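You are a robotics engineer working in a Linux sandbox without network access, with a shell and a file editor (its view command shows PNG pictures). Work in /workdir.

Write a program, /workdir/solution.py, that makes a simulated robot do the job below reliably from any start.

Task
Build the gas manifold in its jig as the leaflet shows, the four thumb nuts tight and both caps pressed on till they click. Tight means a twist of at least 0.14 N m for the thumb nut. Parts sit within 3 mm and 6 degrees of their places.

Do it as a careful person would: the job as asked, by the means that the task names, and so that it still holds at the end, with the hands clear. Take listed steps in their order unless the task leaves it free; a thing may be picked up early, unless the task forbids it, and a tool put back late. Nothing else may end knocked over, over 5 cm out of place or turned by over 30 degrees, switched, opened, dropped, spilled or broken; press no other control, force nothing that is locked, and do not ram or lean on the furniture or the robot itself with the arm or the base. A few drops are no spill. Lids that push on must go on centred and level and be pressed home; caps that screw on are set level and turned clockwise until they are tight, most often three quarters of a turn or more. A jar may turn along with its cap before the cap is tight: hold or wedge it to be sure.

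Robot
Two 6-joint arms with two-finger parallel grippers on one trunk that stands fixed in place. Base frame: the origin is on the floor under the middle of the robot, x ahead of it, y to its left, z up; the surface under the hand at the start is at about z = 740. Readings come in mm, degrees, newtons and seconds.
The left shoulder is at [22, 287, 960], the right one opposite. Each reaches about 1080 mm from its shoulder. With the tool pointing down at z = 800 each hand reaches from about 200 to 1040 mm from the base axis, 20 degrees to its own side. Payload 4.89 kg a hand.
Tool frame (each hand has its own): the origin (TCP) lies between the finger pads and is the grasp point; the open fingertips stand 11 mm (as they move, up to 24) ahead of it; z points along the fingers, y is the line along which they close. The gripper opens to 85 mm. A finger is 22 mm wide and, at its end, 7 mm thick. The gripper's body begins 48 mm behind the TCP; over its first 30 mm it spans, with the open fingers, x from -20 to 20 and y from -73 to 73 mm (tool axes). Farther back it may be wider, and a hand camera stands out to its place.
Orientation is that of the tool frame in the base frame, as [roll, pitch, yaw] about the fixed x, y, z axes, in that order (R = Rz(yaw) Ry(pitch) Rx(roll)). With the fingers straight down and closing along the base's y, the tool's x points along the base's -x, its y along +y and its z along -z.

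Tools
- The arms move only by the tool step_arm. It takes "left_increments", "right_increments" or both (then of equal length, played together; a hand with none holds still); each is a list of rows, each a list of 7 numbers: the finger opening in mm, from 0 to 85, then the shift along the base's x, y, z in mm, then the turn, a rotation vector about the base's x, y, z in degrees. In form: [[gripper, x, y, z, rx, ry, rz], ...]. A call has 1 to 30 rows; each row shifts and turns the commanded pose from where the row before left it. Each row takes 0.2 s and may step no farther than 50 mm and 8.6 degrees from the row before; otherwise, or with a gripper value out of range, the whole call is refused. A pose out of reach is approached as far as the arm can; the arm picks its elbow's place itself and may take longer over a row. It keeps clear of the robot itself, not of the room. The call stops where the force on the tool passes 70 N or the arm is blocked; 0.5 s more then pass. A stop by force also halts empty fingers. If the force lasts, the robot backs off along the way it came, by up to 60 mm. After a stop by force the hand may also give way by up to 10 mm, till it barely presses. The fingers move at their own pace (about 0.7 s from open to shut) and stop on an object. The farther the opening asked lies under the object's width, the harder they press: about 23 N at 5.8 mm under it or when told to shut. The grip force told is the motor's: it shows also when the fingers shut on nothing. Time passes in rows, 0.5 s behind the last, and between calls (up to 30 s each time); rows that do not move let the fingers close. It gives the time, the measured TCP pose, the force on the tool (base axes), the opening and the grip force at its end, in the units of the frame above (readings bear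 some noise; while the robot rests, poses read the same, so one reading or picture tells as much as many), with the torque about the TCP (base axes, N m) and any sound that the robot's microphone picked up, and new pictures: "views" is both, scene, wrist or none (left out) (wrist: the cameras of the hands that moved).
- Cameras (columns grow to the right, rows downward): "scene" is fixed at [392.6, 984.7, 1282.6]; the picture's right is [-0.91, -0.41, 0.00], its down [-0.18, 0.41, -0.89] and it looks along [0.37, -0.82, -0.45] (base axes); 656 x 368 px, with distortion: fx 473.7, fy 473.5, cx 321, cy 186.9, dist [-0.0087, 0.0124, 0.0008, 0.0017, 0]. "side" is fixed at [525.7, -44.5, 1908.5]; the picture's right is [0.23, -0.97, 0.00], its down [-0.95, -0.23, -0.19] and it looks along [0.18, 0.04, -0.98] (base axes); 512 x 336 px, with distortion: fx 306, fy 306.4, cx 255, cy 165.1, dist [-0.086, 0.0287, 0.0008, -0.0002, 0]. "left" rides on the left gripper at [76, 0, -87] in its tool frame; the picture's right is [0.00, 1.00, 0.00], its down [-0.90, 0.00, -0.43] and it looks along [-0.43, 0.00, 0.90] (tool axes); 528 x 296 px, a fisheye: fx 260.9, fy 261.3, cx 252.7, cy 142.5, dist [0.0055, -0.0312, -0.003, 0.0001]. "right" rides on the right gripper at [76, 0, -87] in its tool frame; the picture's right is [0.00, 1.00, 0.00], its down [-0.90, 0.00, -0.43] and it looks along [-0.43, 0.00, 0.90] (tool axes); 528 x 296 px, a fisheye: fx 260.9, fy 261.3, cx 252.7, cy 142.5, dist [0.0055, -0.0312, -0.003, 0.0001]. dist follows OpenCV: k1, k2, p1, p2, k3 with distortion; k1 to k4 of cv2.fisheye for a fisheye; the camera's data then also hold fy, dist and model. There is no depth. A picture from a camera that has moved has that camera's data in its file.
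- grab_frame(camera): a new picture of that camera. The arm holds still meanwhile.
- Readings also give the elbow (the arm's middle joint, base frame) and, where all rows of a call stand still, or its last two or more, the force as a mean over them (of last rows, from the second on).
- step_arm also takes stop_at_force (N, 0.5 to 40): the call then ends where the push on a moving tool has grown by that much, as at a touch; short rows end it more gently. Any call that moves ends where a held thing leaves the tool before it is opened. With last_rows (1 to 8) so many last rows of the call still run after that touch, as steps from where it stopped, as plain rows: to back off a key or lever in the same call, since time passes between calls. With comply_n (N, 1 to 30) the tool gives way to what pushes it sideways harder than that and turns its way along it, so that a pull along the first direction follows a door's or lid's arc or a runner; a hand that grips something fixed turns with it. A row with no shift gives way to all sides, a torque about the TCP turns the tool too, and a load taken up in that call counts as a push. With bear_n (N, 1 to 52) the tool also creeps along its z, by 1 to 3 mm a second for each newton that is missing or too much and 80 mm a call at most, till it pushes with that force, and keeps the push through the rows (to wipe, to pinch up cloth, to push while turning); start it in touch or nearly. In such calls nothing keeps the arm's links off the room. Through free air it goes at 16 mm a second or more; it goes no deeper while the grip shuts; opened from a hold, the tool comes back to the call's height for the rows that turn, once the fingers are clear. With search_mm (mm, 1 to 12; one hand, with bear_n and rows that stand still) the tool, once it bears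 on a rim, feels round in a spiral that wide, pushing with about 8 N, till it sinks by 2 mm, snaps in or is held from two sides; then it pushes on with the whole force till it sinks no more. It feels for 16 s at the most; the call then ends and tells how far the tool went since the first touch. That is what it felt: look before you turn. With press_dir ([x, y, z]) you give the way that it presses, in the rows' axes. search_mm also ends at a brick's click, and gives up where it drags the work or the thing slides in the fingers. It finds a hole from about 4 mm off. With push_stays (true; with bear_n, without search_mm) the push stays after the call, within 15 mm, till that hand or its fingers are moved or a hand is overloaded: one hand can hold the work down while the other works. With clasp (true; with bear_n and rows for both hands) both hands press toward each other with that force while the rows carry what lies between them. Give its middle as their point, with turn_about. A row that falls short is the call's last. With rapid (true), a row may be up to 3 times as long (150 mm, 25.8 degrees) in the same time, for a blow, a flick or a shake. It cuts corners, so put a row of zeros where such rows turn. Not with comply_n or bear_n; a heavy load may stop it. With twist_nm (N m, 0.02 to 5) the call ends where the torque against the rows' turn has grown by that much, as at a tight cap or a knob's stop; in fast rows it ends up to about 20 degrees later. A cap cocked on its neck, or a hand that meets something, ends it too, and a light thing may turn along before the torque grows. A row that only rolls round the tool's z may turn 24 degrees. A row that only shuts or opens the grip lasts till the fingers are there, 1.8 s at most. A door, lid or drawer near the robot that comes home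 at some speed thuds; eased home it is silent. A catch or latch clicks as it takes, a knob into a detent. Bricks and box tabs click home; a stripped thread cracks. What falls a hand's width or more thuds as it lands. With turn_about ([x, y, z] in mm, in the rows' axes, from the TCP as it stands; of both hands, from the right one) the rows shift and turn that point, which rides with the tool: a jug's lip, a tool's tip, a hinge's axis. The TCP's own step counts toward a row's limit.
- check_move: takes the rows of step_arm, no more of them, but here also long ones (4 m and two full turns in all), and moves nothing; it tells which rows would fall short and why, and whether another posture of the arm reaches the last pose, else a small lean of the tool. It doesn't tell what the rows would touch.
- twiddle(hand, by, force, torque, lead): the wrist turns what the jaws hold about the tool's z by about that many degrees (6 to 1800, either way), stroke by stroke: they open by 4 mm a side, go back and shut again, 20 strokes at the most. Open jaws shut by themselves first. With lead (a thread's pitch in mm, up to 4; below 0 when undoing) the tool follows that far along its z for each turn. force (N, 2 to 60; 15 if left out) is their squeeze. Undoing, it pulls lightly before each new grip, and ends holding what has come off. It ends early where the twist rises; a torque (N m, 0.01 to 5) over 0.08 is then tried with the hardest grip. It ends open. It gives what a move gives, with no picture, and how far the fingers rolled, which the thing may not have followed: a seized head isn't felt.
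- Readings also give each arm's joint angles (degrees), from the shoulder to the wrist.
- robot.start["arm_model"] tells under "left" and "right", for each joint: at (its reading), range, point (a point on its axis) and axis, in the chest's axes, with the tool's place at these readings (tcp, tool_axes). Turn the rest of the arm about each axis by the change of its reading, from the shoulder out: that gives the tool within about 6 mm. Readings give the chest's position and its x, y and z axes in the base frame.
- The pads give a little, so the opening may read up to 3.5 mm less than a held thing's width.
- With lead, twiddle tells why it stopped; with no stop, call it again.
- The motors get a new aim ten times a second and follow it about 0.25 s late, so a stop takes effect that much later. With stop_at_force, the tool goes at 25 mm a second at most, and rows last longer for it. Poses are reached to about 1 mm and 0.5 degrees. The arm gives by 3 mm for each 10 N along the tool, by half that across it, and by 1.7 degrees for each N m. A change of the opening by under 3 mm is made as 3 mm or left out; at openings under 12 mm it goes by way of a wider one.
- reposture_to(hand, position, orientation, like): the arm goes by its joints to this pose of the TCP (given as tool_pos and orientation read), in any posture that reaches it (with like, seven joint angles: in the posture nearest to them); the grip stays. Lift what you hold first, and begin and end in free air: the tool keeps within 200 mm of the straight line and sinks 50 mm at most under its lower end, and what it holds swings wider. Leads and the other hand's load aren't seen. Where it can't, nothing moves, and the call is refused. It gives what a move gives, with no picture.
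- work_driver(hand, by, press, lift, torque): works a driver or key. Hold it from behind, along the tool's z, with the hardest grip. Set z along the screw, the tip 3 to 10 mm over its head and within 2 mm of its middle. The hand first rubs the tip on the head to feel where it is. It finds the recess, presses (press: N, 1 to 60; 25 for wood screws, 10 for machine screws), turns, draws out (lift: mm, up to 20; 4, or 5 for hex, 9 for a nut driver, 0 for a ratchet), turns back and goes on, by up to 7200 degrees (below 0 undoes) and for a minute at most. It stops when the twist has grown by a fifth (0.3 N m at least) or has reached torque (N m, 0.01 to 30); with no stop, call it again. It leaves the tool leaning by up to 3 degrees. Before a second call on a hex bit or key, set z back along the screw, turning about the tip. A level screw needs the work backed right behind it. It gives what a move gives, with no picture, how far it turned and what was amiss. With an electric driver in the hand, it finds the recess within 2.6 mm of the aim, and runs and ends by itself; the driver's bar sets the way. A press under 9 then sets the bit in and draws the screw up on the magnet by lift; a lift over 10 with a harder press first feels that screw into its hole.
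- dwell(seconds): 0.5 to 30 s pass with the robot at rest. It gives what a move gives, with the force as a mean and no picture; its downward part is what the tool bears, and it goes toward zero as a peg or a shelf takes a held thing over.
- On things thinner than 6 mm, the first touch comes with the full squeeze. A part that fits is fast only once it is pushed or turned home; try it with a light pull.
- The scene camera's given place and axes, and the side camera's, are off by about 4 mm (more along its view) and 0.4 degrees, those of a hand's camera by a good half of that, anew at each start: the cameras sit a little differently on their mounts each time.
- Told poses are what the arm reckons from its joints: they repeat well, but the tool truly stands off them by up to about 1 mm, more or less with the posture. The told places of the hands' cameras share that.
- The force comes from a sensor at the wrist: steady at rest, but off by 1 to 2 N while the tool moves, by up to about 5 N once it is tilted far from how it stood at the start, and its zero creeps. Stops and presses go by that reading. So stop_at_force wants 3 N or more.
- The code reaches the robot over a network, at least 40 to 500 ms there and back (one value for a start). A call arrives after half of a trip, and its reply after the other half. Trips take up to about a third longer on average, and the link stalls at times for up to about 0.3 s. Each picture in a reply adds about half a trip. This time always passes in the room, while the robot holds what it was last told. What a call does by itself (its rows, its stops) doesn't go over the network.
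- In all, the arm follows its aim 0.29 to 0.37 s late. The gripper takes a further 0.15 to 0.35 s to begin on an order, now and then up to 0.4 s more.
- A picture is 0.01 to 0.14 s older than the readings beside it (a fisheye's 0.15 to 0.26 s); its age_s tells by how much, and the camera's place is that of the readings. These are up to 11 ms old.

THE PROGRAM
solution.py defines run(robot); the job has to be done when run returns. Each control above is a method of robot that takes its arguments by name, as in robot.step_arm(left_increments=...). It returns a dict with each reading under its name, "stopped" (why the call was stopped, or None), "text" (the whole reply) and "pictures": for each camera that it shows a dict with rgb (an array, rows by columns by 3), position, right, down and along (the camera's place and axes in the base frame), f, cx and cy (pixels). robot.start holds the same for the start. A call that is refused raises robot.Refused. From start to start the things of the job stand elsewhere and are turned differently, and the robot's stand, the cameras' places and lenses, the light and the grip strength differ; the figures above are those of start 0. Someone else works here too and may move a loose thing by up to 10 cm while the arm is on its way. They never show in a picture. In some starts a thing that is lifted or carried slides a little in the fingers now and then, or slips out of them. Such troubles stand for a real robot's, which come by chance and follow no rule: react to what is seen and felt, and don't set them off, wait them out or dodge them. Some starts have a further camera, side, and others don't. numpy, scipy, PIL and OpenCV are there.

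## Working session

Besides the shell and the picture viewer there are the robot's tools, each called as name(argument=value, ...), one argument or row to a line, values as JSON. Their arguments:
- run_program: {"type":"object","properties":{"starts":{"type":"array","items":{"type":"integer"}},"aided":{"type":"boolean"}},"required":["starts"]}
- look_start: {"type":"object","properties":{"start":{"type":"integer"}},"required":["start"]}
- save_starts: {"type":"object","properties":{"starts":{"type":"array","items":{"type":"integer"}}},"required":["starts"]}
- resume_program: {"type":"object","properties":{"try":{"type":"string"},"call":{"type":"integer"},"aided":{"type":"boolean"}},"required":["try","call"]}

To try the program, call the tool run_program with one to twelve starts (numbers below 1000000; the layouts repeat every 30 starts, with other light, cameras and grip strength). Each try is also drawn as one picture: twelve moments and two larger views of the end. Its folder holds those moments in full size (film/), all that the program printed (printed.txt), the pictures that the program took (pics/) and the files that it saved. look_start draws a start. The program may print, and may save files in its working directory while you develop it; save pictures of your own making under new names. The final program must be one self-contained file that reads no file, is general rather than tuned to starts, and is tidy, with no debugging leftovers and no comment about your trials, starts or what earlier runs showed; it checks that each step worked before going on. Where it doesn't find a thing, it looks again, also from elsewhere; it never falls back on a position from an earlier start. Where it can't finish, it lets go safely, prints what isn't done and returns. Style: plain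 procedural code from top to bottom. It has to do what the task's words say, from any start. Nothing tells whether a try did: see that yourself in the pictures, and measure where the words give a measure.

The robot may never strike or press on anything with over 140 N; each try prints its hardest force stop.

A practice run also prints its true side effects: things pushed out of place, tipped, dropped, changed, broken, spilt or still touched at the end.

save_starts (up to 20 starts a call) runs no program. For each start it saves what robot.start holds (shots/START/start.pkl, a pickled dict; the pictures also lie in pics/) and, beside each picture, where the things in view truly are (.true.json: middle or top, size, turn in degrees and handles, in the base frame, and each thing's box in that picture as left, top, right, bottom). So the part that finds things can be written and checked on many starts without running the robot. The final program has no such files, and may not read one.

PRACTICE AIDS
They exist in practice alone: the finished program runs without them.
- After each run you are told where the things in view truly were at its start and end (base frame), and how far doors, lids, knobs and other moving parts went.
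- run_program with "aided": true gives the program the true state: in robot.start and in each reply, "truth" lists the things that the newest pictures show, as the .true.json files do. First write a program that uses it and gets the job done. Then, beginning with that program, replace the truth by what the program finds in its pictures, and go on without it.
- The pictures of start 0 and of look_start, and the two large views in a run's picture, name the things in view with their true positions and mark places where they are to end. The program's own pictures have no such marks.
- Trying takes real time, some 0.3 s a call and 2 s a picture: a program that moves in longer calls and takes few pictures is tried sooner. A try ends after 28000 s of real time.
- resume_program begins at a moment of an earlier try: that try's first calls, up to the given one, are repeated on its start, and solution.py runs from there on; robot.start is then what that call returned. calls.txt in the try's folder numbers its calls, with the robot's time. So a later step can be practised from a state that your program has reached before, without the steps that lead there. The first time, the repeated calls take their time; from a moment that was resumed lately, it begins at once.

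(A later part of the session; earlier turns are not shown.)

View /workdir/tmp/side.png

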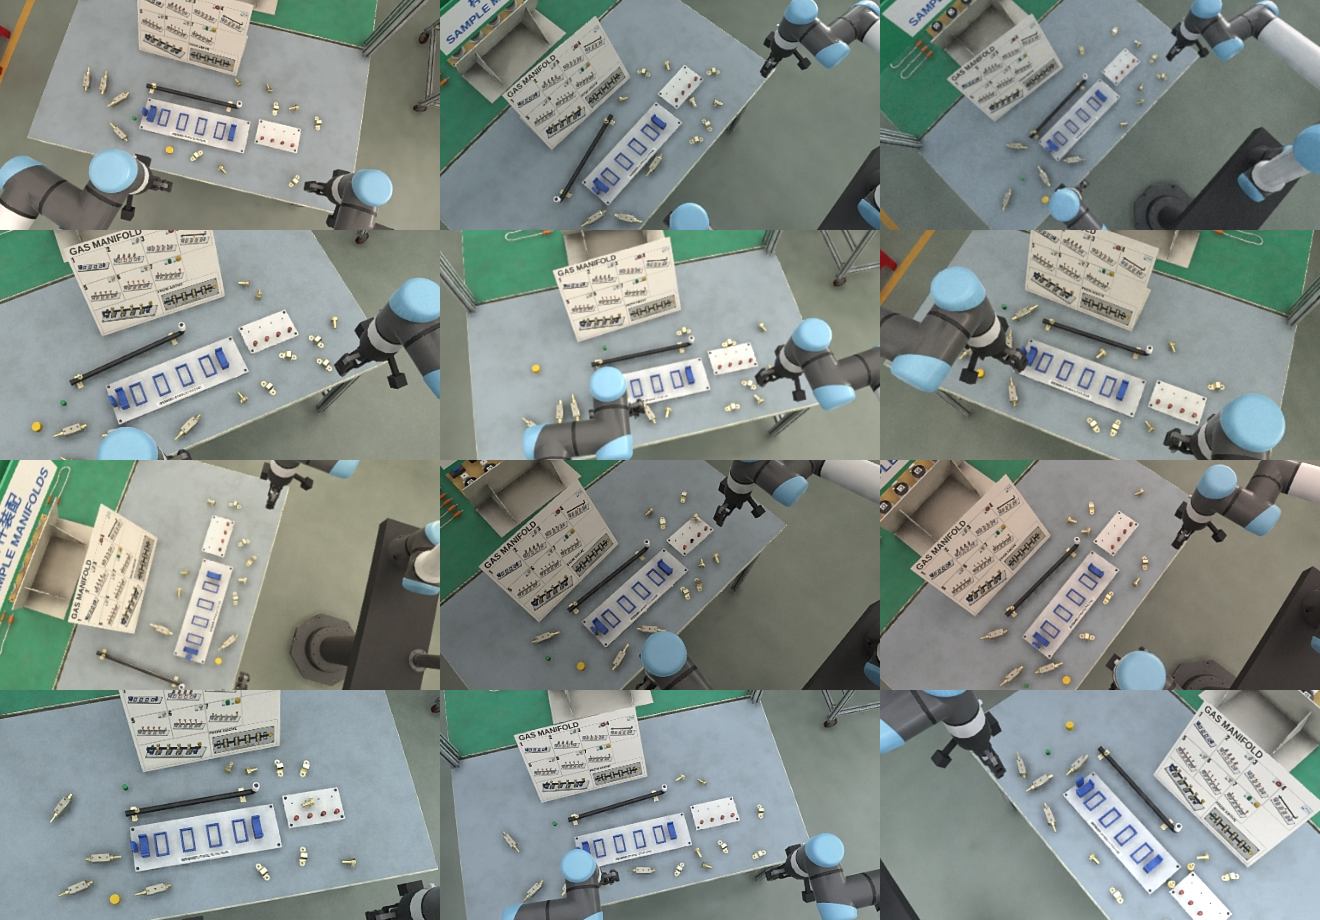

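View /workdir/tmp/a.png

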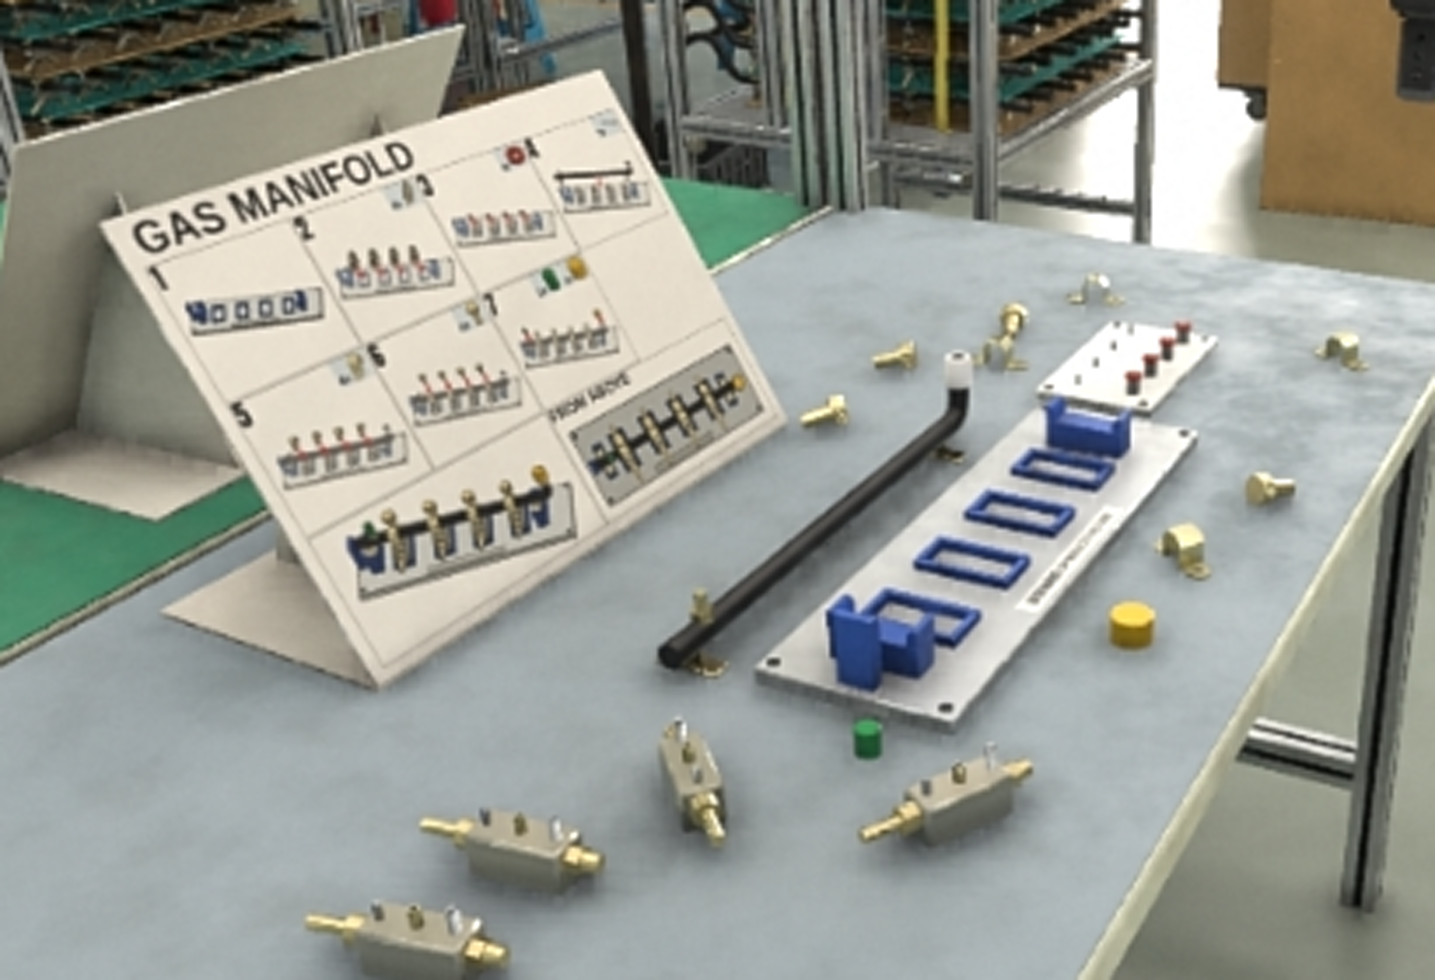

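```bash
cd /workdir; cat > tmp/lay.py <<'E'
import json,glob
def truth(i):
    out={}
    for f in glob.glob(f'/workdir/shots/{i}/pics/*.true.json'):
        for t in json.load(open(f))['things']:
            out[(t['name'],tuple(t['centre']))]=t
    return [out[k] for k in sorted(out)]
if __name__=='__main__':
  for i in range(31):
    T=truth(i)
    print(i,' '.join(f"{t['name'].split()[-1][:3] if 'cap' not in t['name'] else t['name'][:3]}({t['centre'][0]:.0f},{t['centre'][1]:.0f},{t['centre'][2]:.0f}|{t['yaw']:.0f}{'/'+str(t['tilt']) if t['tilt'] not in (0,77) else ''})" for t in T))
  print({(t['name'],tuple(t['size'])) for i in range(40) for t in truth(i)})
E
python3 tmp/lay.py
```

```text
0 inl(686,171,749|4) pip(915,134,773|-91) sad(683,-322,752|62) sad(690,65,752|52) sad(930,-370,752|107) sad(948,-194,752|95) sea(814,-285,764|-90) sea(814,-245,764|-90) val(707,381,760|149) val(834,422,760|-132) val(889,575,760|101) val(890,501,760|97) nut(661,-45,749|167) nut(967,-264,749|38) nut(1019,-24,749|-29) nut(1024,-151,749|-48)
1 inl(922,510,749|108) pip(971,183,773|103) sad(705,-140,752|144) sad(712,-216,752|-106) sad(833,-411,752|136) sad(1043,-227,752|-67) val(704,246,760|-64) val(761,39,760|-174) val(797,326,760|164) val(810,433,760|100) tes(868,515,748|156) nut(734,-312,749|136) nut(809,-252,749|-156/78) nut(988,-310,749|73) nut(1028,-87,749|-76/78)
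2 pip(911,26,773|-89) sad(661,-427,752|-62) sad(754,-469,752|7) sad(988,-444,752|-161) sad(1038,-256,752|63) sea(814,-385,764|-90) sea(814,-345,764|-90) sea(814,-305,764|-90) sea(814,-265,764|-90) val(688,151,760|-44) val(738,302,760|75) val(786,496,760|-155) val(926,291,760|-53) nut(654,-258,749|131) nut(702,-316,749|-140) nut(864,-470,749|-77)
3 inl(830,538,749|-173) pip(929,211,773|-87) sad(670,-337,752|-63) sad(671,-144,752|112) sad(740,-245,752|147) sad(750,-351,752|-64) val(653,126,760|-158) val(675,460,760|131) val(715,313,760|-14) val(778,447,760|177) tes(870,444,748|-166) nut(675,-56,749|55/78) nut(783,-435,749|-129) nut(973,-255,749|35) nut(1032,-227,749|10/78)
4 pip(930,99,773|-90) sad(659,-170,752|-179) sad(727,-255,752|-38) sad(904,-231,752|-3) sad(990,-76,752|-1) sea(814,-285,764|-90) sea(814,-245,764|-90) sea(814,-205,764|-90) sea(814,-165,764|-90) val(709,129,760|108) val(748,535,760|132) val(770,436,760|-100) val(781,380,760|92) nut(667,-270,749|86) nut(764,-348,749|-80) nut(937,-377,749|-102/78)
5 inl(693,457,749|8) pip(953,151,773|-88) sad(673,48,752|149) sad(690,-19,752|-93) sad(777,-302,752|148) sad(939,-280,752|-159) sea(814,-235,764|-90) val(675,326,760|123) val(760,531,760|-108) val(827,416,760|111) val(955,419,760|55) tes(952,503,748|-115) nut(708,-294,749|-173/78) nut(733,-115,749|124) nut(905,114,749|-121) nut(1019,-104,749|-67)
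6 pip(979,354,773|177) sad(673,-211,752|153) sad(694,-36,752|-159) sad(725,-279,752|-51) sad(809,-434,752|-92) sea(814,-335,764|-90) sea(814,-295,764|-90) sea(814,-255,764|-90) sea(814,-215,764|-90) val(672,148,760|143) val(705,433,760|-173) val(887,500,760|-15) val(948,176,760|83) nut(685,-118,749|54/78) nut(913,-416,749|-86) nut(926,8,749|30)
7 pip(923,73,773|-93) sad(676,-146,752|60) sad(687,-87,752|74) sad(957,-240,752|-132) sad(983,-390,752|-151) sea(814,-335,764|-90) sea(814,-295,764|-90) sea(814,-255,764|-90) sea(814,-215,764|-90) val(673,101,760|-49) val(679,244,760|16) val(756,566,760|-122) val(916,385,760|-23) nut(726,-216,749|-117) nut(868,-345,757|-175/78) nut(1028,-231,749|12)
8 inl(648,330,749|37) pip(945,90,773|-96) sad(680,-193,752|39) sad(684,164,752|119) sad(710,1,752|-177) sad(984,-255,752|44) sea(814,-285,764|-90) sea(814,-245,764|-90) val(722,333,760|-33) val(798,543,760|116) val(810,437,760|169) val(955,363,760|144) nut(661,-111,749|-160) nut(870,-422,749|58/78) nut(936,-159,749|84/78) nut(1008,-160,749|-82)
9 pip(912,170,773|-89) sad(681,7,752|116) sad(705,-113,752|75) sad(964,-178,752|-120) sad(978,-102,752|-87) sea(814,-235,764|-90) sea(814,-195,764|-90) sea(814,-155,764|-90) sea(814,-115,764|-90) val(682,316,760|-174) val(720,528,760|-167) val(793,441,760|-6) val(960,550,760|-132) nut(851,-158,757|101/78) nut(982,-17,749|-35/78) nut(1003,45,749|34)
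10 pip(1002,125,773|-86) sad(698,-343,752|-168) sad(714,-42,752|46) sad(758,-220,752|108) sad(858,-397,752|81) sea(864,-285,764|-90) sea(864,-245,764|-90) sea(864,-205,764|-90) sea(864,-165,764|-90) val(739,94,760|166) val(753,356,760|47) val(755,491,760|-145) val(953,542,760|-62) nut(755,-124,749|126) nut(1024,-210,749|-6/78) nut(1059,-132,749|179)
11 pip(936,68,773|-91) sad(664,-147,752|177) sad(700,-454,752|-36) sad(709,-315,752|-44) sad(967,-330,752|-123) sea(814,-385,764|-90) sea(814,-345,764|-90) sea(814,-305,764|-90) sea(814,-265,764|-90) val(660,170,760|-18) val(699,380,760|158) val(706,289,760|-95) val(841,260,760|-84) nut(683,-22,749|-157) nut(811,-228,757|-54/180) nut(893,-227,757|-59/180)
12 pip(930,132,773|-90) sad(649,-267,752|146) sad(658,118,752|-116) sad(683,-131,752|92) sad(738,-216,752|127) sea(814,-285,764|-90) sea(814,-245,764|-90) sea(814,-205,764|-90) sea(814,-165,764|-90) val(686,191,760|104) val(695,381,760|33) val(801,432,760|-112) val(907,502,760|88) nut(652,-95,749|-113) nut(689,17,749|137/78) nut(979,53,749|143)
13 pip(948,94,773|-91) sad(653,-27,752|141) sad(661,-216,752|149) sad(672,76,752|32) sad(694,-132,752|-108) sea(814,-285,764|-90) sea(814,-245,764|-90) sea(814,-205,764|-90) sea(814,-165,764|-90) val(677,200,760|20) val(721,452,760|-150) val(769,568,760|125) val(847,377,760|48) nut(750,-360,749|-105) nut(909,-204,757|2/180) nut(942,-145,749|-72)
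14 inl(956,422,749|156) pip(980,99,773|-90) sad(699,-253,752|-33) sad(708,-155,752|-23) sad(743,116,752|-107) sad(764,26,752|-4) val(727,238,760|-88) val(766,362,760|98) val(789,544,760|28) val(1024,388,760|26) tes(1039,255,748|-8) nut(705,50,749|171) nut(711,-20,749|-163) nut(775,-173,749|9) nut(1034,-93,749|71)
15 pip(942,88,773|94) sad(682,-354,752|29) sad(691,-48,752|148) sad(842,-484,752|100) sad(956,-233,752|-150) sea(814,-385,764|-90) sea(814,-345,764|-90) sea(814,-305,764|-90) sea(814,-265,764|-90) val(662,203,760|-48) val(813,293,760|75) val(865,450,760|13) val(966,410,760|143) nut(670,-248,749|102) nut(676,-172,749|-58/78) nut(850,-222,749|74)
16 inl(803,427,749|-19) pip(941,93,773|102) sad(677,34,752|163) sad(693,-105,752|-129) sad(737,-244,752|-138) sad(1001,-247,752|-140) sea(814,-285,764|-90) sea(814,-245,764|-90) val(645,514,760|-44) val(669,369,760|-70) val(726,551,760|0) val(937,390,760|-62) nut(659,106,749|-149/78) nut(691,-352,749|163/78) nut(810,-130,749|-105) nut(918,-161,749|-168)
17 pip(963,-60,773|-89) sad(654,85,752|-55) sad(673,-355,752|169) sad(772,-445,752|-108) sad(1024,-311,752|-169) sea(814,-385,764|-90) sea(814,-345,764|-90) sea(814,-305,764|-90) sea(814,-265,764|-90) val(699,193,760|-66/1) val(734,298,760|65) val(746,420,760|55) val(899,394,760|-142) nut(667,-189,749|161/78) nut(744,-399,749|-73) nut(882,-190,749|-135/78)
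18 pip(939,15,773|-91) sad(657,-325,752|132) sad(706,-264,752|-68) sad(883,-484,752|-116) sad(1002,-402,752|-73) sea(814,-385,764|-90) sea(814,-345,764|-90) sea(814,-305,764|-90) sea(814,-265,764|-90) val(676,66,760|56) val(730,325,760|-41) val(908,254,760|-81) val(912,441,760|88) nut(689,-465,749|-156) nut(693,-96,749|-155) nut(720,-197,751|108/90)
19 pip(967,10,773|98) sad(694,-339,752|1) sad(761,-122,752|81) sad(793,-388,752|-23) sad(976,-234,752|-71) sea(814,-285,764|-90) sea(814,-245,764|-90) sea(814,-205,764|-90) sea(814,-165,764|-90) val(671,117,760|-126) val(679,246,760|147) val(688,416,760|22) val(935,319,760|76) nut(631,-189,749|-170) nut(679,6,749|83) nut(726,-262,749|-153)
20 inl(779,622,749|13) pip(953,146,773|-95) sad(683,-97,752|-157) sad(691,-4,752|-170) sad(693,66,752|104) sad(796,-356,752|-33) val(672,211,760|-20) val(765,442,760|-129) val(929,395,760|100) val(1009,544,760|81) tes(854,415,748|-1) nut(703,-157,749|-120) nut(893,-26,757|-6/180) nut(919,-192,749|68) nut(977,-141,749|-70)
21 inl(910,319,749|89) pip(956,79,773|96) sad(668,-411,752|100) sad(691,-119,752|111) sad(945,-301,752|-57) sad(978,-237,752|-148) val(665,199,760|57) val(683,51,760|-162) val(774,337,760|-107) val(929,542,760|62) tes(851,282,748|71) nut(674,-300,749|-117) nut(726,-186,749|126) nut(728,-412,749|148/78) nut(737,-288,749|-179)
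22 inl(1003,479,749|-90) pip(930,49,773|-90) sad(671,-117,752|145) sad(693,-444,752|-43) sad(701,60,752|-136) sad(804,-176,752|-109) val(736,383,760|-61) val(843,500,760|-14) val(872,319,760|138) val(990,148,760|-5) tes(655,237,748|-35) nut(688,-366,749|-151) nut(723,-236,749|131/78) nut(947,-303,749|19) nut(951,-198,749|-94/78)
23 inl(796,332,749|47) pip(917,-19,773|-89) sad(664,-89,752|-137) sad(669,-177,752|-132) sad(670,-364,752|-44) sad(691,71,752|-83) val(649,366,760|-179) val(734,268,760|-85) val(851,388,760|83) val(963,469,760|117) tes(717,376,748|-104) nut(686,-275,749|-135) nut(769,-442,749|90) nut(942,-256,749|-84) nut(1005,-334,749|38)
24 inl(663,539,749|55) pip(941,156,773|-87) sad(672,-20,752|137) sad(702,65,752|17) sad(753,-364,752|-29) sad(956,-367,752|135) val(724,373,760|90) val(783,452,760|32) val(837,622,760|16) val(886,501,760|18) tes(658,233,748|-87) nut(707,-174,749|-121) nut(782,-110,753|-125/96) nut(937,-131,749|38/78) nut(1062,-89,749|-70/78)
25 pip(920,160,773|94) sad(688,-213,752|-108) sad(703,-145,752|-31) sad(762,-406,752|83) sad(848,-417,752|49) sea(814,-335,764|-90) sea(814,-295,764|-90) sea(814,-255,764|-90) sea(814,-215,764|-90) val(667,91,760|-141) val(773,412,760|-111) val(819,310,760|-124) val(950,444,760|26) nut(688,-61,749|92/78) nut(895,-57,749|56) nut(956,-169,749|161)
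26 inl(913,326,749|105) pip(995,-35,773|87) sad(703,-238,752|21) sad(726,-54,752|119) sad(910,-438,752|-176) sad(985,-284,752|-154) val(710,239,760|-82) val(727,415,760|-7) val(757,137,760|-41/1) val(969,491,760|64) tes(1003,232,748|96) nut(744,19,749|-110) nut(762,-425,749|-89) nut(766,-276,749|-170/78) nut(916,-317,757|33/78)
27 pip(938,91,773|-90) sad(698,-218,752|-22) sad(766,-385,752|-3) sad(953,-178,752|-171) sad(1056,-106,752|57) sea(814,-285,764|-90) sea(814,-245,764|-90) sea(814,-205,764|-90) sea(814,-165,764|-90) val(687,397,760|-73) val(725,549,760|112) val(841,414,760|162) val(1018,440,760|-85) nut(651,22,749|-165) nut(701,-361,749|-155) nut(912,-203,757|-125/180)
28 pip(941,212,773|-89) sad(722,-144,752|-41) sad(762,-310,752|155) sad(874,-266,752|-161) sad(1039,-122,752|134) sea(814,-185,764|-90) sea(814,-145,764|-90) sea(814,-105,764|-90) sea(814,-65,764|-90) val(679,336,760|177) val(698,474,760|136) val(777,637,760|129) val(1070,459,760|97) nut(652,-227,749|-122) nut(742,-50,749|109) nut(955,-18,749|-8)
29 pip(917,142,773|-92) sad(691,-132,752|-82) sad(734,-213,752|15) sad(879,-360,752|-34) sad(975,-209,752|-86) sea(814,-285,764|-90) sea(814,-245,764|-90) sea(814,-205,764|-90) sea(814,-165,764|-90) val(688,245,760|-106) val(704,440,760|-120) val(732,335,760|140) val(943,492,760|87) nut(717,-274,749|75) nut(949,-138,749|37) nut(1023,-269,749|-141/78)
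30 inl(686,171,749|4) pip(915,134,773|-91) sad(683,-322,752|62) sad(690,65,752|52) sad(930,-370,752|107) sad(948,-194,752|95) val(707,381,760|149) val(834,422,760|-132) val(889,575,760|101) val(890,501,760|97) tes(777,341,748|-119) nut(661,-45,749|167) nut(967,-264,749|38) nut(1019,-24,749|-29) nut(1024,-151,749|-48)
{('thumb nut', (22.0, 22.0, 35.0)), ('pipe saddle', (18.0, 53.0, 23.0)), ('test point cap', (15.0, 15.0, 17.0)), ('spigot seal', (14.0, 14.0, 4.0)), ('stud valve', (24.0, 101.0, 40.0)), ('manifold pipe', (387.0, 44.0, 67.0)), ('inlet dust cap', (27.0, 27.0, 18.0))}
```

```bash
cd /workdir; cat > tmp/base.py <<'E'
import numpy as np, cv2, pickle, json, time
from scipy.spatial.transform import Rotation as Rot
S={}
DOWN=np.diag([-1.,1.,-1.])
CAM=np.array([76.,0,-87.])
def rz(d): return Rot.from_euler('z',d,degrees=True).as_matrix()
def ry(d): return Rot.from_euler('y',d,degrees=True).as_matrix()
def rx(d): return Rot.from_euler('x',d,degrees=True).as_matrix()
def begin(robot):
    S['robot']=robot; S['last']=robot.start; S['grip']={h:min(85,robot.start[h+'_opening']) for h in('left','right')}; S['n']=0
def pose(h):
    r=S['last']; return np.array(r[h+'_tool_pos'],float),Rot.from_euler('xyz',r[h+'_orientation'],degrees=True).as_matrix()
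def step(h,rows,**k):
    r=S['robot'].step_arm(**{h+'_increments':[[float(v) for v in w] for w in rows]},**k); S['last']={**S['last'],**r}; S['grip'][h]=rows[-1][0]; return r
def goto(h,p=None,R=None,g=None,ds=45,da=8,**k):
    p0,R0=pose(h); p=p0 if p is None else np.array(p,float); R=R0 if R is None else R; g=S['grip'][h] if g is None else g
    d=p-p0; w=Rot.from_matrix(R@R0.T).as_rotvec(degrees=True)
    n=int(max(1,np.ceil(np.linalg.norm(d)/ds),np.ceil(np.linalg.norm(w)/da)))
    rows=[[g,*(d/n),*(w/n)]]*n
    for i in range(0,n,30):
        r=step(h,rows[i:i+30],**k)
        if r['stopped']: print('STOP',r['stopped']); break
    return r
def say(h,tag=''):
    r=S['last']; print(tag,'t',r['clock'],h,r[h+'_tool_pos'],r[h+'_orientation'],'F',r[h+'_contact_force'],'T',r[h+'_torque'],'open',r[h+'_opening'],r[h+'_grasp_force'],r.get('stopped'))
def snap(c,name=None):
    r=S['robot'].grab_frame(camera=c); p=r['pictures'][c]
    S['n']+=1
    pickle.dump({'pic':p,'truth':r.get('truth'),'last':{k:v for k,v in S['last'].items() if k!='pictures'}},open(f"{name or 'snap%03d'%S['n']}.pkl",'wb'))
    return r
def campose(h,eye,yaw=0,pitch=0):
    R=rz(yaw)@ry(-pitch)@DOWN
    return goto(h,np.array(eye)-R@CAM,R)
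E
cat tmp/base.py > solution.py; cat >> solution.py <<'E'
def run(robot):
    import os,sys
    print(os.getcwd(),os.listdir('.'),os.path.exists('/workdir/tmp/base.py'),os.cpu_count(),sys.version,cv2.__version__)
    print([a for a in dir(robot)])
    begin(robot)
    print(robot.start.get('truth'))
    h='left'
    r=campose(h,[900,170,1090],0,30); print(r['text']); print(r.keys())
    r=snap(h); print(r['text']); print(r.keys())
    for y in (270,170,70):
        campose(h,[980,y,1040],0,30); say(h); snap(h)
    for y in (270,170,70):
        campose(h,[940,y,960],0,30); say(h); snap(h)
    campose(h,[800,100,1050],0,0)
    for e in ([740,100,960],[740,250,930],[740,-50,930],[850,0,950],[850,260,950],[830,540,920],[630,60,910]):
        campose(h,e,0,0); say(h); snap(h)
    campose(h,[500,400,1100],0,0)
    h='right'
    for e in ([760,-220,920],[890,-220,910]):
        campose(h,e,0,0); say(h); snap(h)
E
```

```text
(no output)
```

run_program(
  starts=[0],
  aided=true,
)

```text
start 0: the program ran to its end; ended at 36 s after 34 calls; force stops 0; side effects: none; picture: runs/004_start0/film.png
truly, at the start (base frame, mm): manifold pipe middle [915.0, 134.0, 773.0], turned -91.0 degrees; stud valve middle [890.0, 501.0, 760.0], turned 97.0 degrees; pipe saddle middle [930.0, -370.0, 752.0], turned 107.0 degrees; stud valve middle [707.0, 381.0, 760.0], turned 149.0 degrees; pipe saddle middle [690.0, 65.0, 752.0], turned 52.0 degrees; stud valve middle [834.0, 422.0, 760.0], turned -132.0 degrees; spigot seal middle [814.0, -245.0, 764.0], turned -90.0 degrees; pipe saddle middle [948.0, -194.0, 752.0], turned 95.0 degrees; stud valve middle [889.0, 575.0, 760.0], turned 101.0 degrees; spigot seal middle [814.0, -285.0, 764.0], turned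 -90.0 degrees; pipe saddle middle [683.0, -322.0, 752.0], turned 62.0 degrees; thumb nut middle [1024.0, -151.0, 749.0], turned -48.0 degrees; thumb nut middle [1019.0, -24.0, 749.0], turned -29.0 degrees; thumb nut middle [661.0, -45.0, 749.0], turned 167.0 degrees; thumb nut middle [967.0, -264.0, 749.0], turned 38.0 degrees; inlet dust cap middle [686.0, 171.0, 749.0], turned 4.0 degrees
truly, at the end (base frame, mm): manifold pipe middle [915.0, 134.0, 773.0], turned -91.0 degrees; stud valve middle [890.0, 501.0, 760.0], turned 97.0 degrees; spigot seal middle [814.0, -165.0, 764.0], turned -90.0 degrees; pipe saddle middle [930.0, -370.0, 752.0], turned 107.0 degrees; stud valve middle [707.0, 381.0, 760.0], turned 149.0 degrees; spigot seal middle [814.0, -205.0, 764.0], turned -90.0 degrees; pipe saddle middle [690.0, 65.0, 752.0], turned 52.0 degrees; stud valve middle [834.0, 422.0, 760.0], turned -132.0 degrees; spigot seal middle [814.0, -245.0, 764.0], turned -90.0 degrees; pipe saddle middle [948.0, -194.0, 752.0], turned 95.0 degrees; stud valve middle [889.0, 575.0, 760.0], turned 101.0 degrees; spigot seal middle [814.0, -285.0, 764.0], turned -90.0 degrees; pipe saddle middle [683.0, -322.0, 752.0], turned 62.0 degrees; thumb nut middle [1024.0, -151.0, 749.0], turned -48.0 degrees; thumb nut middle [1019.0, -24.0, 749.0], turned -29.0 degrees; thumb nut middle [661.0, -45.0, 749.0], turned 167.0 degrees
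 108.1, 90.0, -6.6]
right_elbow: [150.9, -423.9, 1375.0]
left joints allow a turn about the tool's z of: [180.0, -160.0]
chest position: [0.1, 0.1, 959.9]
chest axes: [[1.0, 0.0, -0.0001], [0.0, 1.0, 0.0], [0.0001, 0.0, 1.0]]
dict_keys(['stopped', 'text', 'clock', 'left_tool_pos', 'left_orientation', 'left_contact_force', 'left_torque', 'left_opening', 'left_grasp_force', 'left_joint angles', 'left_elbow', 'right_tool_pos', 'right_orientation', 'right_contact_force', 'right_torque', 'right_opening', 'right_grasp_force', 'right_joint angles', 'right_elbow', "left joints allow a turn about the tool's z of", 'chest position', 'chest axes', 'truth', 'pictures'])
taken
dict_keys(['stopped', 'text', 'taken', 'truth', 'pictures'])
 t 4.7 left [1034.6, 204.0, 1036.1] [-179.9, 30.3, 179.9] F [0.6, 0.3, -1.0] T [-0.01, 0.07, 0.0] open 85.2 0.0 None
 t 5.9 left [1035.3, 202.9, 1034.0] [-179.9, 30.4, 179.9] F [1.0, 0.5, -1.4] T [-0.04, 0.08, -0.03] open 85.2 0.1 None
 t 7.0 left [1035.2, 199.6, 1033.6] [-179.9, 30.5, 179.8] F [0.8, 0.2, -0.7] T [0.0, 0.13, 0.01] open 85.2 0.1 None
 t 8.6 left [1049.5, 270.7, 922.5] [-179.9, 30.3, 179.9] F [1.0, 0.2, -0.6] T [0.02, 0.15, 0.02] open 85.2 0.0 None
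 t 10.3 left [1049.2, 169.6, 922.6] [-179.7, 29.8, -179.5] F [0.6, 0.6, -0.8] T [-0.02, 0.1, -0.02] open 85.2 0.1 None
 t 11.5 left [1047.0, 159.4, 921.9] [-179.6, 29.9, -179.5] F [0.9, 0.5, -1.3] T [-0.02, 0.09, -0.02] open 85.2 0.1 None
 t 14.9 left [815.9, 100.3, 873.5] [-180.0, -0.1, 179.9] F [0.5, 0.1, 0.2] T [0.0, 0.07, 0.0] open 85.2 0.0 None
 t 16.7 left [816.0, 250.3, 843.1] [-179.9, -0.2, 179.8] F [-0.4, -0.4, 0.2] T [0.07, -0.06, 0.0] open 85.2 0.1 None
 t 19.1 left [815.5, -50.5, 842.1] [-179.9, -0.1, -179.6] F [-0.1, 0.1, 0.0] T [-0.03, -0.03, 0.0] open 85.2 0.1 None
 t 20.5 left [859.9, -28.5, 851.2] [-179.7, 0.1, -179.7] F [-0.3, 0.0, 0.3] T [0.01, -0.04, 0.0] open 85.2 0.0 None
 t 22.9 left [925.4, 260.2, 862.5] [-180.0, 0.2, 179.8] F [-0.4, -0.3, -0.4] T [0.07, -0.07, -0.01] open 85.2 0.1 None
 t 25.3 left [905.9, 539.9, 833.5] [-180.0, 0.3, 179.8] F [0.0, 0.7, 0.2] T [-0.1, -0.01, 0.02] open 85.2 0.0 None
 t 28.6 left [705.6, 59.2, 822.8] [179.9, -0.1, -179.7] F [-0.2, 0.6, 0.0] T [-0.08, -0.02, -0.01] open 85.2 0.0 None
 t 34.0 right [836.0, -220.4, 833.1] [-179.9, -0.1, -180.0] F [-0.3, -0.4, -0.2] T [0.05, -0.06, 0.02] open 85.2 0.0 None
 t 35.6 right [958.8, -220.5, 822.8] [179.9, 0.2, -180.0] F [-0.1, -0.1, -0.3] T [-0.02, -0.03, 0.01] open 85.2 0.1 None
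```

```bash
cd /workdir; ls runs/004_start0 runs/004_start0/*/; cut -c1-600 runs/004_start0/printed.txt | head -40; cat runs/004_start0/calls.txt | cut -c1-200
```

```text
runs/004_start0:
calls.txt
film
film.png
pics
printed.txt
snap001.pkl
snap002.pkl
snap003.pkl
snap004.pkl
snap005.pkl
snap006.pkl
snap007.pkl
snap008.pkl
snap009.pkl
snap010.pkl
snap011.pkl
snap012.pkl
snap013.pkl
snap014.pkl
snap015.pkl
snap016.pkl
solution.py

runs/004_start0/film/:
00_0s.png
01_6s.png
02_6s.png
03_11s.png
04_17s.png
05_17s.png
06_23s.png
07_23s.png
08_29s.png
09_34s.png
10_34s.png
11_36s.png

runs/004_start0/pics/:
000_left.json
000_left.png
000_right.json
000_right.png
000_scene.json
000_scene.png
000_side.json
000_side.png
002_left.json
002_left.png
004_left.json
004_left.png
007_left.json
007_left.png
009_left.json
009_left.png
011_left.json
011_left.png
013_left.json
013_left.png
016_left.json
016_left.png
019_left.json
019_left.png
022_left.json
022_left.png
024_left.json
024_left.png
026_left.json
026_left.png
029_left.json
029_left.png
031_left.json
031_left.png
034_left.json
034_left.png
038_right.json
038_right.png
040_right.json
040_right.png
/workdir/runs/004_start0 ['.link', 'solution.py', 'printed.txt', 'pics'] True 2 3.13.15 (main, Aug  5 2026, 12:25:43) [GCC 15.3.0] 4.12.0
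['Refused', '__class__', '__delattr__', '__dict__', '__dir__', '__doc__', '__eq__', '__firstlineno__', '__format__', '__ge__', '__getattr__', '__getattribute__', '__getstate__', '__gt__', '__hash__', '__init__', '__init_subclass__', '__le__', '__lt__', '__module__', '__ne__', '__new__', '__reduce__', '__reduce_ex__', '__repr__', '__setattr__', '__sizeof__', '__static_attributes__', '__str__', '__subclasshook__', '__weakref__', '_answer', '_n', 'start']
[{'name': 'manifold pipe', 'centre': [915.0, 134.0, 773.0], 'size': [387.0, 44.0, 67.0], 'yaw': -91.0, 'tilt': 0, 'foot_top_z': [740.0, 807.0]}, {'name': 'stud valve', 'centre': [890.0, 501.0, 760.0], 'size': [24.0, 101.0, 40.0], 'yaw': 97.0, 'tilt': 0, 'foot_top_z': [740.0, 780.0]}, {'name': 'pipe saddle', 'centre': [930.0, -370.0, 752.0], 'size': [18.0, 53.0, 23.0], 'yaw': 107.0, 'tilt': 0, 'foot_top_z': [740.0, 763.0]}, {'name': 'stud valve', 'centre': [707.0, 381.0, 760.0], 'size': [24.0, 101.0, 40.0], 'yaw': 149.0, 'tilt': 0, 'foot_top_z': [740.0, 780.0]}, {'name': 'pipe saddle', 'centre'
clock: 3.1
left_tool_pos: [1009.6, 170.1, 1052.0]
left_orientation: [179.9, 29.9, 179.9]
left_contact_force: [0.9, 0.1, -1.3]
left_torque: [0.01, 0.07, 0.02]
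left_opening: 85.2
left_grasp_force: 0.1
left_joint angles: [7.9, 64.0, 0.0, 16.3, 109.9, 93.9, 6.7]
left_elbow: [437.1, 361.0, 1146.1]
right_tool_pos: [635.2, -352.0, 1011.6]
right_orientation: [180.0, 0.0, -180.0]
right_contact_force: [-0.3, 0.1, -0.1]
right_torque: [-0.01, -0.03, 0.01]
right_opening: 85.2
right_grasp_force: 0.1
right_joint angles: [-6.6, 12.3, 0.0, 95.7, 108.1, 90.0, -6.6]
right_elbow: [150.9, -423.9, 1375.0]
left joints allow a turn about the tool's z of: [180.0, -160.0]
chest position: [0.1, 0.1, 959.9]
chest axes: [[1.0, 0.0, -0.0001], [0.0, 1.0, 0.0], [0.0001, 0.0, 1.0]]
dict_keys(['stopped', 'text', 'clock', 'left_tool_pos', 'left_orientation', 'left_contact_force', 'left_torque', 'left_opening', 'left_grasp_force', 'left_joint angles', 'left_elbow', 'right_tool_pos', 'right_orientation', 'right_contact_force', 'right_torque', 'right_opening', 'right_grasp_force', 'right_joint angles', 'right_elbow', "left joints allow a turn about the tool's z of", 'chest position', 'chest axes', 'truth', 'pictures'])
taken
dict_keys(['stopped', 'text', 'taken', 'truth', 'pictures'])
 t 4.7 left [1034.6, 204.0, 1036.1] [-179.9, 30.3, 179.9] F [0.6, 0.3, -1.0] T [-0.01, 0.07, 0.0] open 85.2 0.0 None
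 t 5.9 left [1035.3, 202.9, 1034.0] [-179.9, 30.4, 179.9] F [1.0, 0.5, -1.4] T [-0.04, 0.08, -0.03] open 85.2 0.1 None
 t 7.0 left [1035.2, 199.6, 1033.6] [-179.9, 30.5, 179.8] F [0.8, 0.2, -0.7] T [0.0, 0.13, 0.01] open 85.2 0.1 None
 t 8.6 left [1049.5, 270.7, 922.5] [-179.9, 30.3, 179.9] F [1.0, 0.2, -0.6] T [0.02, 0.15, 0.02] open 85.2 0.0 None
 t 10.3 left [1049.2, 169.6, 922.6] [-179.7, 29.8, -179.5] F [0.6, 0.6, -0.8] T [-0.02, 0.1, -0.02] open 85.2 0.1 None
 t 11.5 left [1047.0, 159.4, 921.9] [-179.6, 29.9, -179.5] F [0.9, 0.5, -1.3] T [-0.02, 0.09, -0.02] open 85.2 0.1 None
 t 14.9 left [815.9, 100.3, 873.5] [-180.0, -0.1, 179.9] F [0.5, 0.1, 0.2] T [0.0, 0.07, 0.0] open 85.2 0.0 None
 t 16.7 left [816.0, 250.3, 843.1] [-179.9, -0.2, 179.8] F [-0.4, -0.4, 0.2] T [0.07, -0.06, 0.0] open 85.2 0.1 None
 t 19.1 left [815.5, -50.5, 842.1] [-179.9, -0.1, -179.6] F [-0.1, 0.1, 0.0] T [-0.03, -0.03, 0.0] open 85.2 0.1 None
 t 20.5 left [859.9, -28.5, 851.2] [-179.7, 0.1, -179.7] F [-0.3, 0.0, 0.3] T [0.01, -0.04, 0.0] open 85.2 0.0 None
 t 22.9 left [925.4, 260.2, 862.5] [-180.0, 0.2, 179.8] F [-0.4, -0.3, -0.4] T [0.07, -0.07, -0.01] open 85.2 0.1 None
 t 25.3 left [905.9, 539.9, 833.5] [-180.0, 0.3, 179.8] F [0.0, 0.7, 0.2] T [-0.1, -0.01, 0.02] open 85.2 0.0 None
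 t 28.6 left [705.6, 59.2, 822.8] [179.9, -0.1, -179.7] F [-0.2, 0.6, 0.0] T [-0.08, -0.02, -0.01] open 85.2 0.0 None
 t 34.0 right [836.0, -220.4, 833.1] [-179.9, -0.1, -180.0] F [-0.3, -0.4, -0.2] T [0.05, -0.06, 0.02] open 85.2 0.0 None
1 3.1 s step_arm
2 3.3 s grab_frame
3 4.7 s step_arm
4 4.8 s grab_frame
5 5.9 s step_arm
6 6.0 s grab_frame
7 7.0 s step_arm
8 7.2 s grab_frame
9 8.6 s step_arm
10 8.7 s grab_frame
11 10.3 s step_arm
12 10.4 s grab_frame
13 11.5 s step_arm
14 11.6 s grab_frame
15 13.5 s step_arm
16 14.9 s step_arm
17 15.1 s grab_frame
18 16.7 s step_arm
19 16.9 s grab_frame
20 19.1 s step_arm
21 19.2 s grab_frame
22 20.5 s step_arm
23 20.6 s grab_frame
24 22.9 s step_arm
25 23.0 s grab_frame
26 25.3 s step_arm
27 25.4 s grab_frame
28 28.6 s step_arm
29 28.8 s grab_frame
30 31.8 s step_arm
31 34.0 s step_arm
32 34.1 s grab_frame
33 35.6 s step_arm
34 35.8 s grab_frame
```

View /workdir/runs/004_start0/film.png

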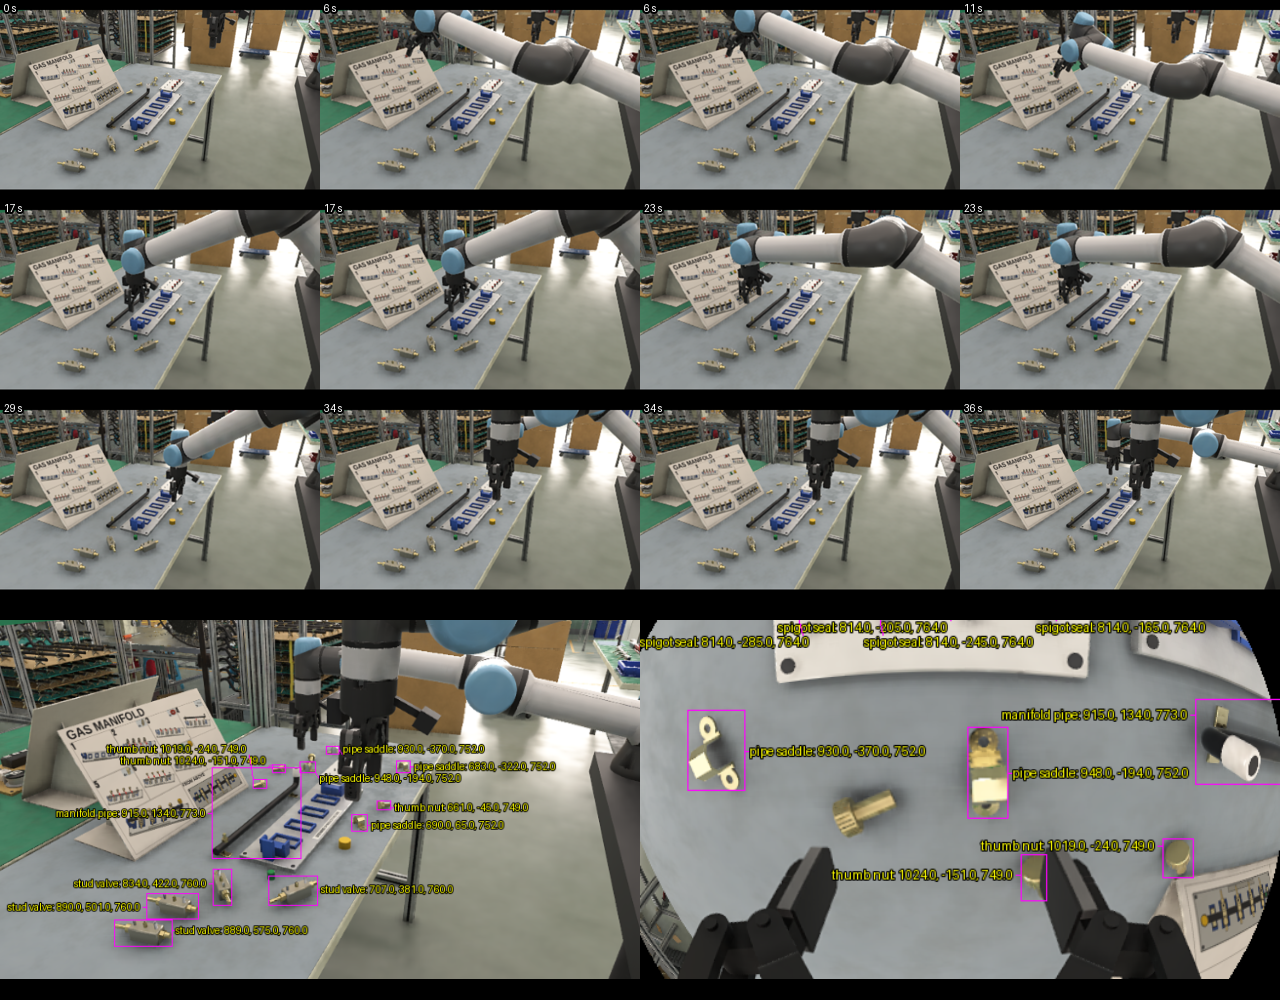

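```bash
cd /workdir; cat > tmp/show.py <<'E'
import sys,pickle,cv2,numpy as np
def load(f):
    if f.endswith('.pkl'): return pickle.load(open(f,'rb'))['pic']['rgb'][:,:,::-1]
    return cv2.imread(f)
def sheet(files,out='/workdir/tmp/a.png',cols=2,s=1.4,flip=False,crop=None):
    ims=[]
    for f in files:
        im=load(f) if isinstance(f,str) else f
        if crop: im=im[crop[1]:crop[3],crop[0]:crop[2]]
        if flip: im=im[::-1,::-1]
        ims.append(cv2.resize(np.ascontiguousarray(im),None,fx=s,fy=s,interpolation=cv2.INTER_CUBIC))
    H=max(i.shape[0] for i in ims);W=max(i.shape[1] for i in ims)
    ims=[cv2.copyMakeBorder(i,0,H-i.shape[0],0,W-i.shape[1],cv2.BORDER_CONSTANT) for i in ims]
    while len(ims)%cols: ims.append(ims[0]*0)
    cv2.imwrite(out,np.vstack([np.hstack(ims[i:i+cols]) for i in range(0,len(ims),cols)]))
E
cd tmp; python3 -c "
from show import *
d='/workdir/runs/004_start0/snap%03d.pkl'
sheet([d%2],'a.png',1,3,True)
sheet([d%5,d%6],'b.png',1,2.5,True)
"
```

```text
(no output)
```

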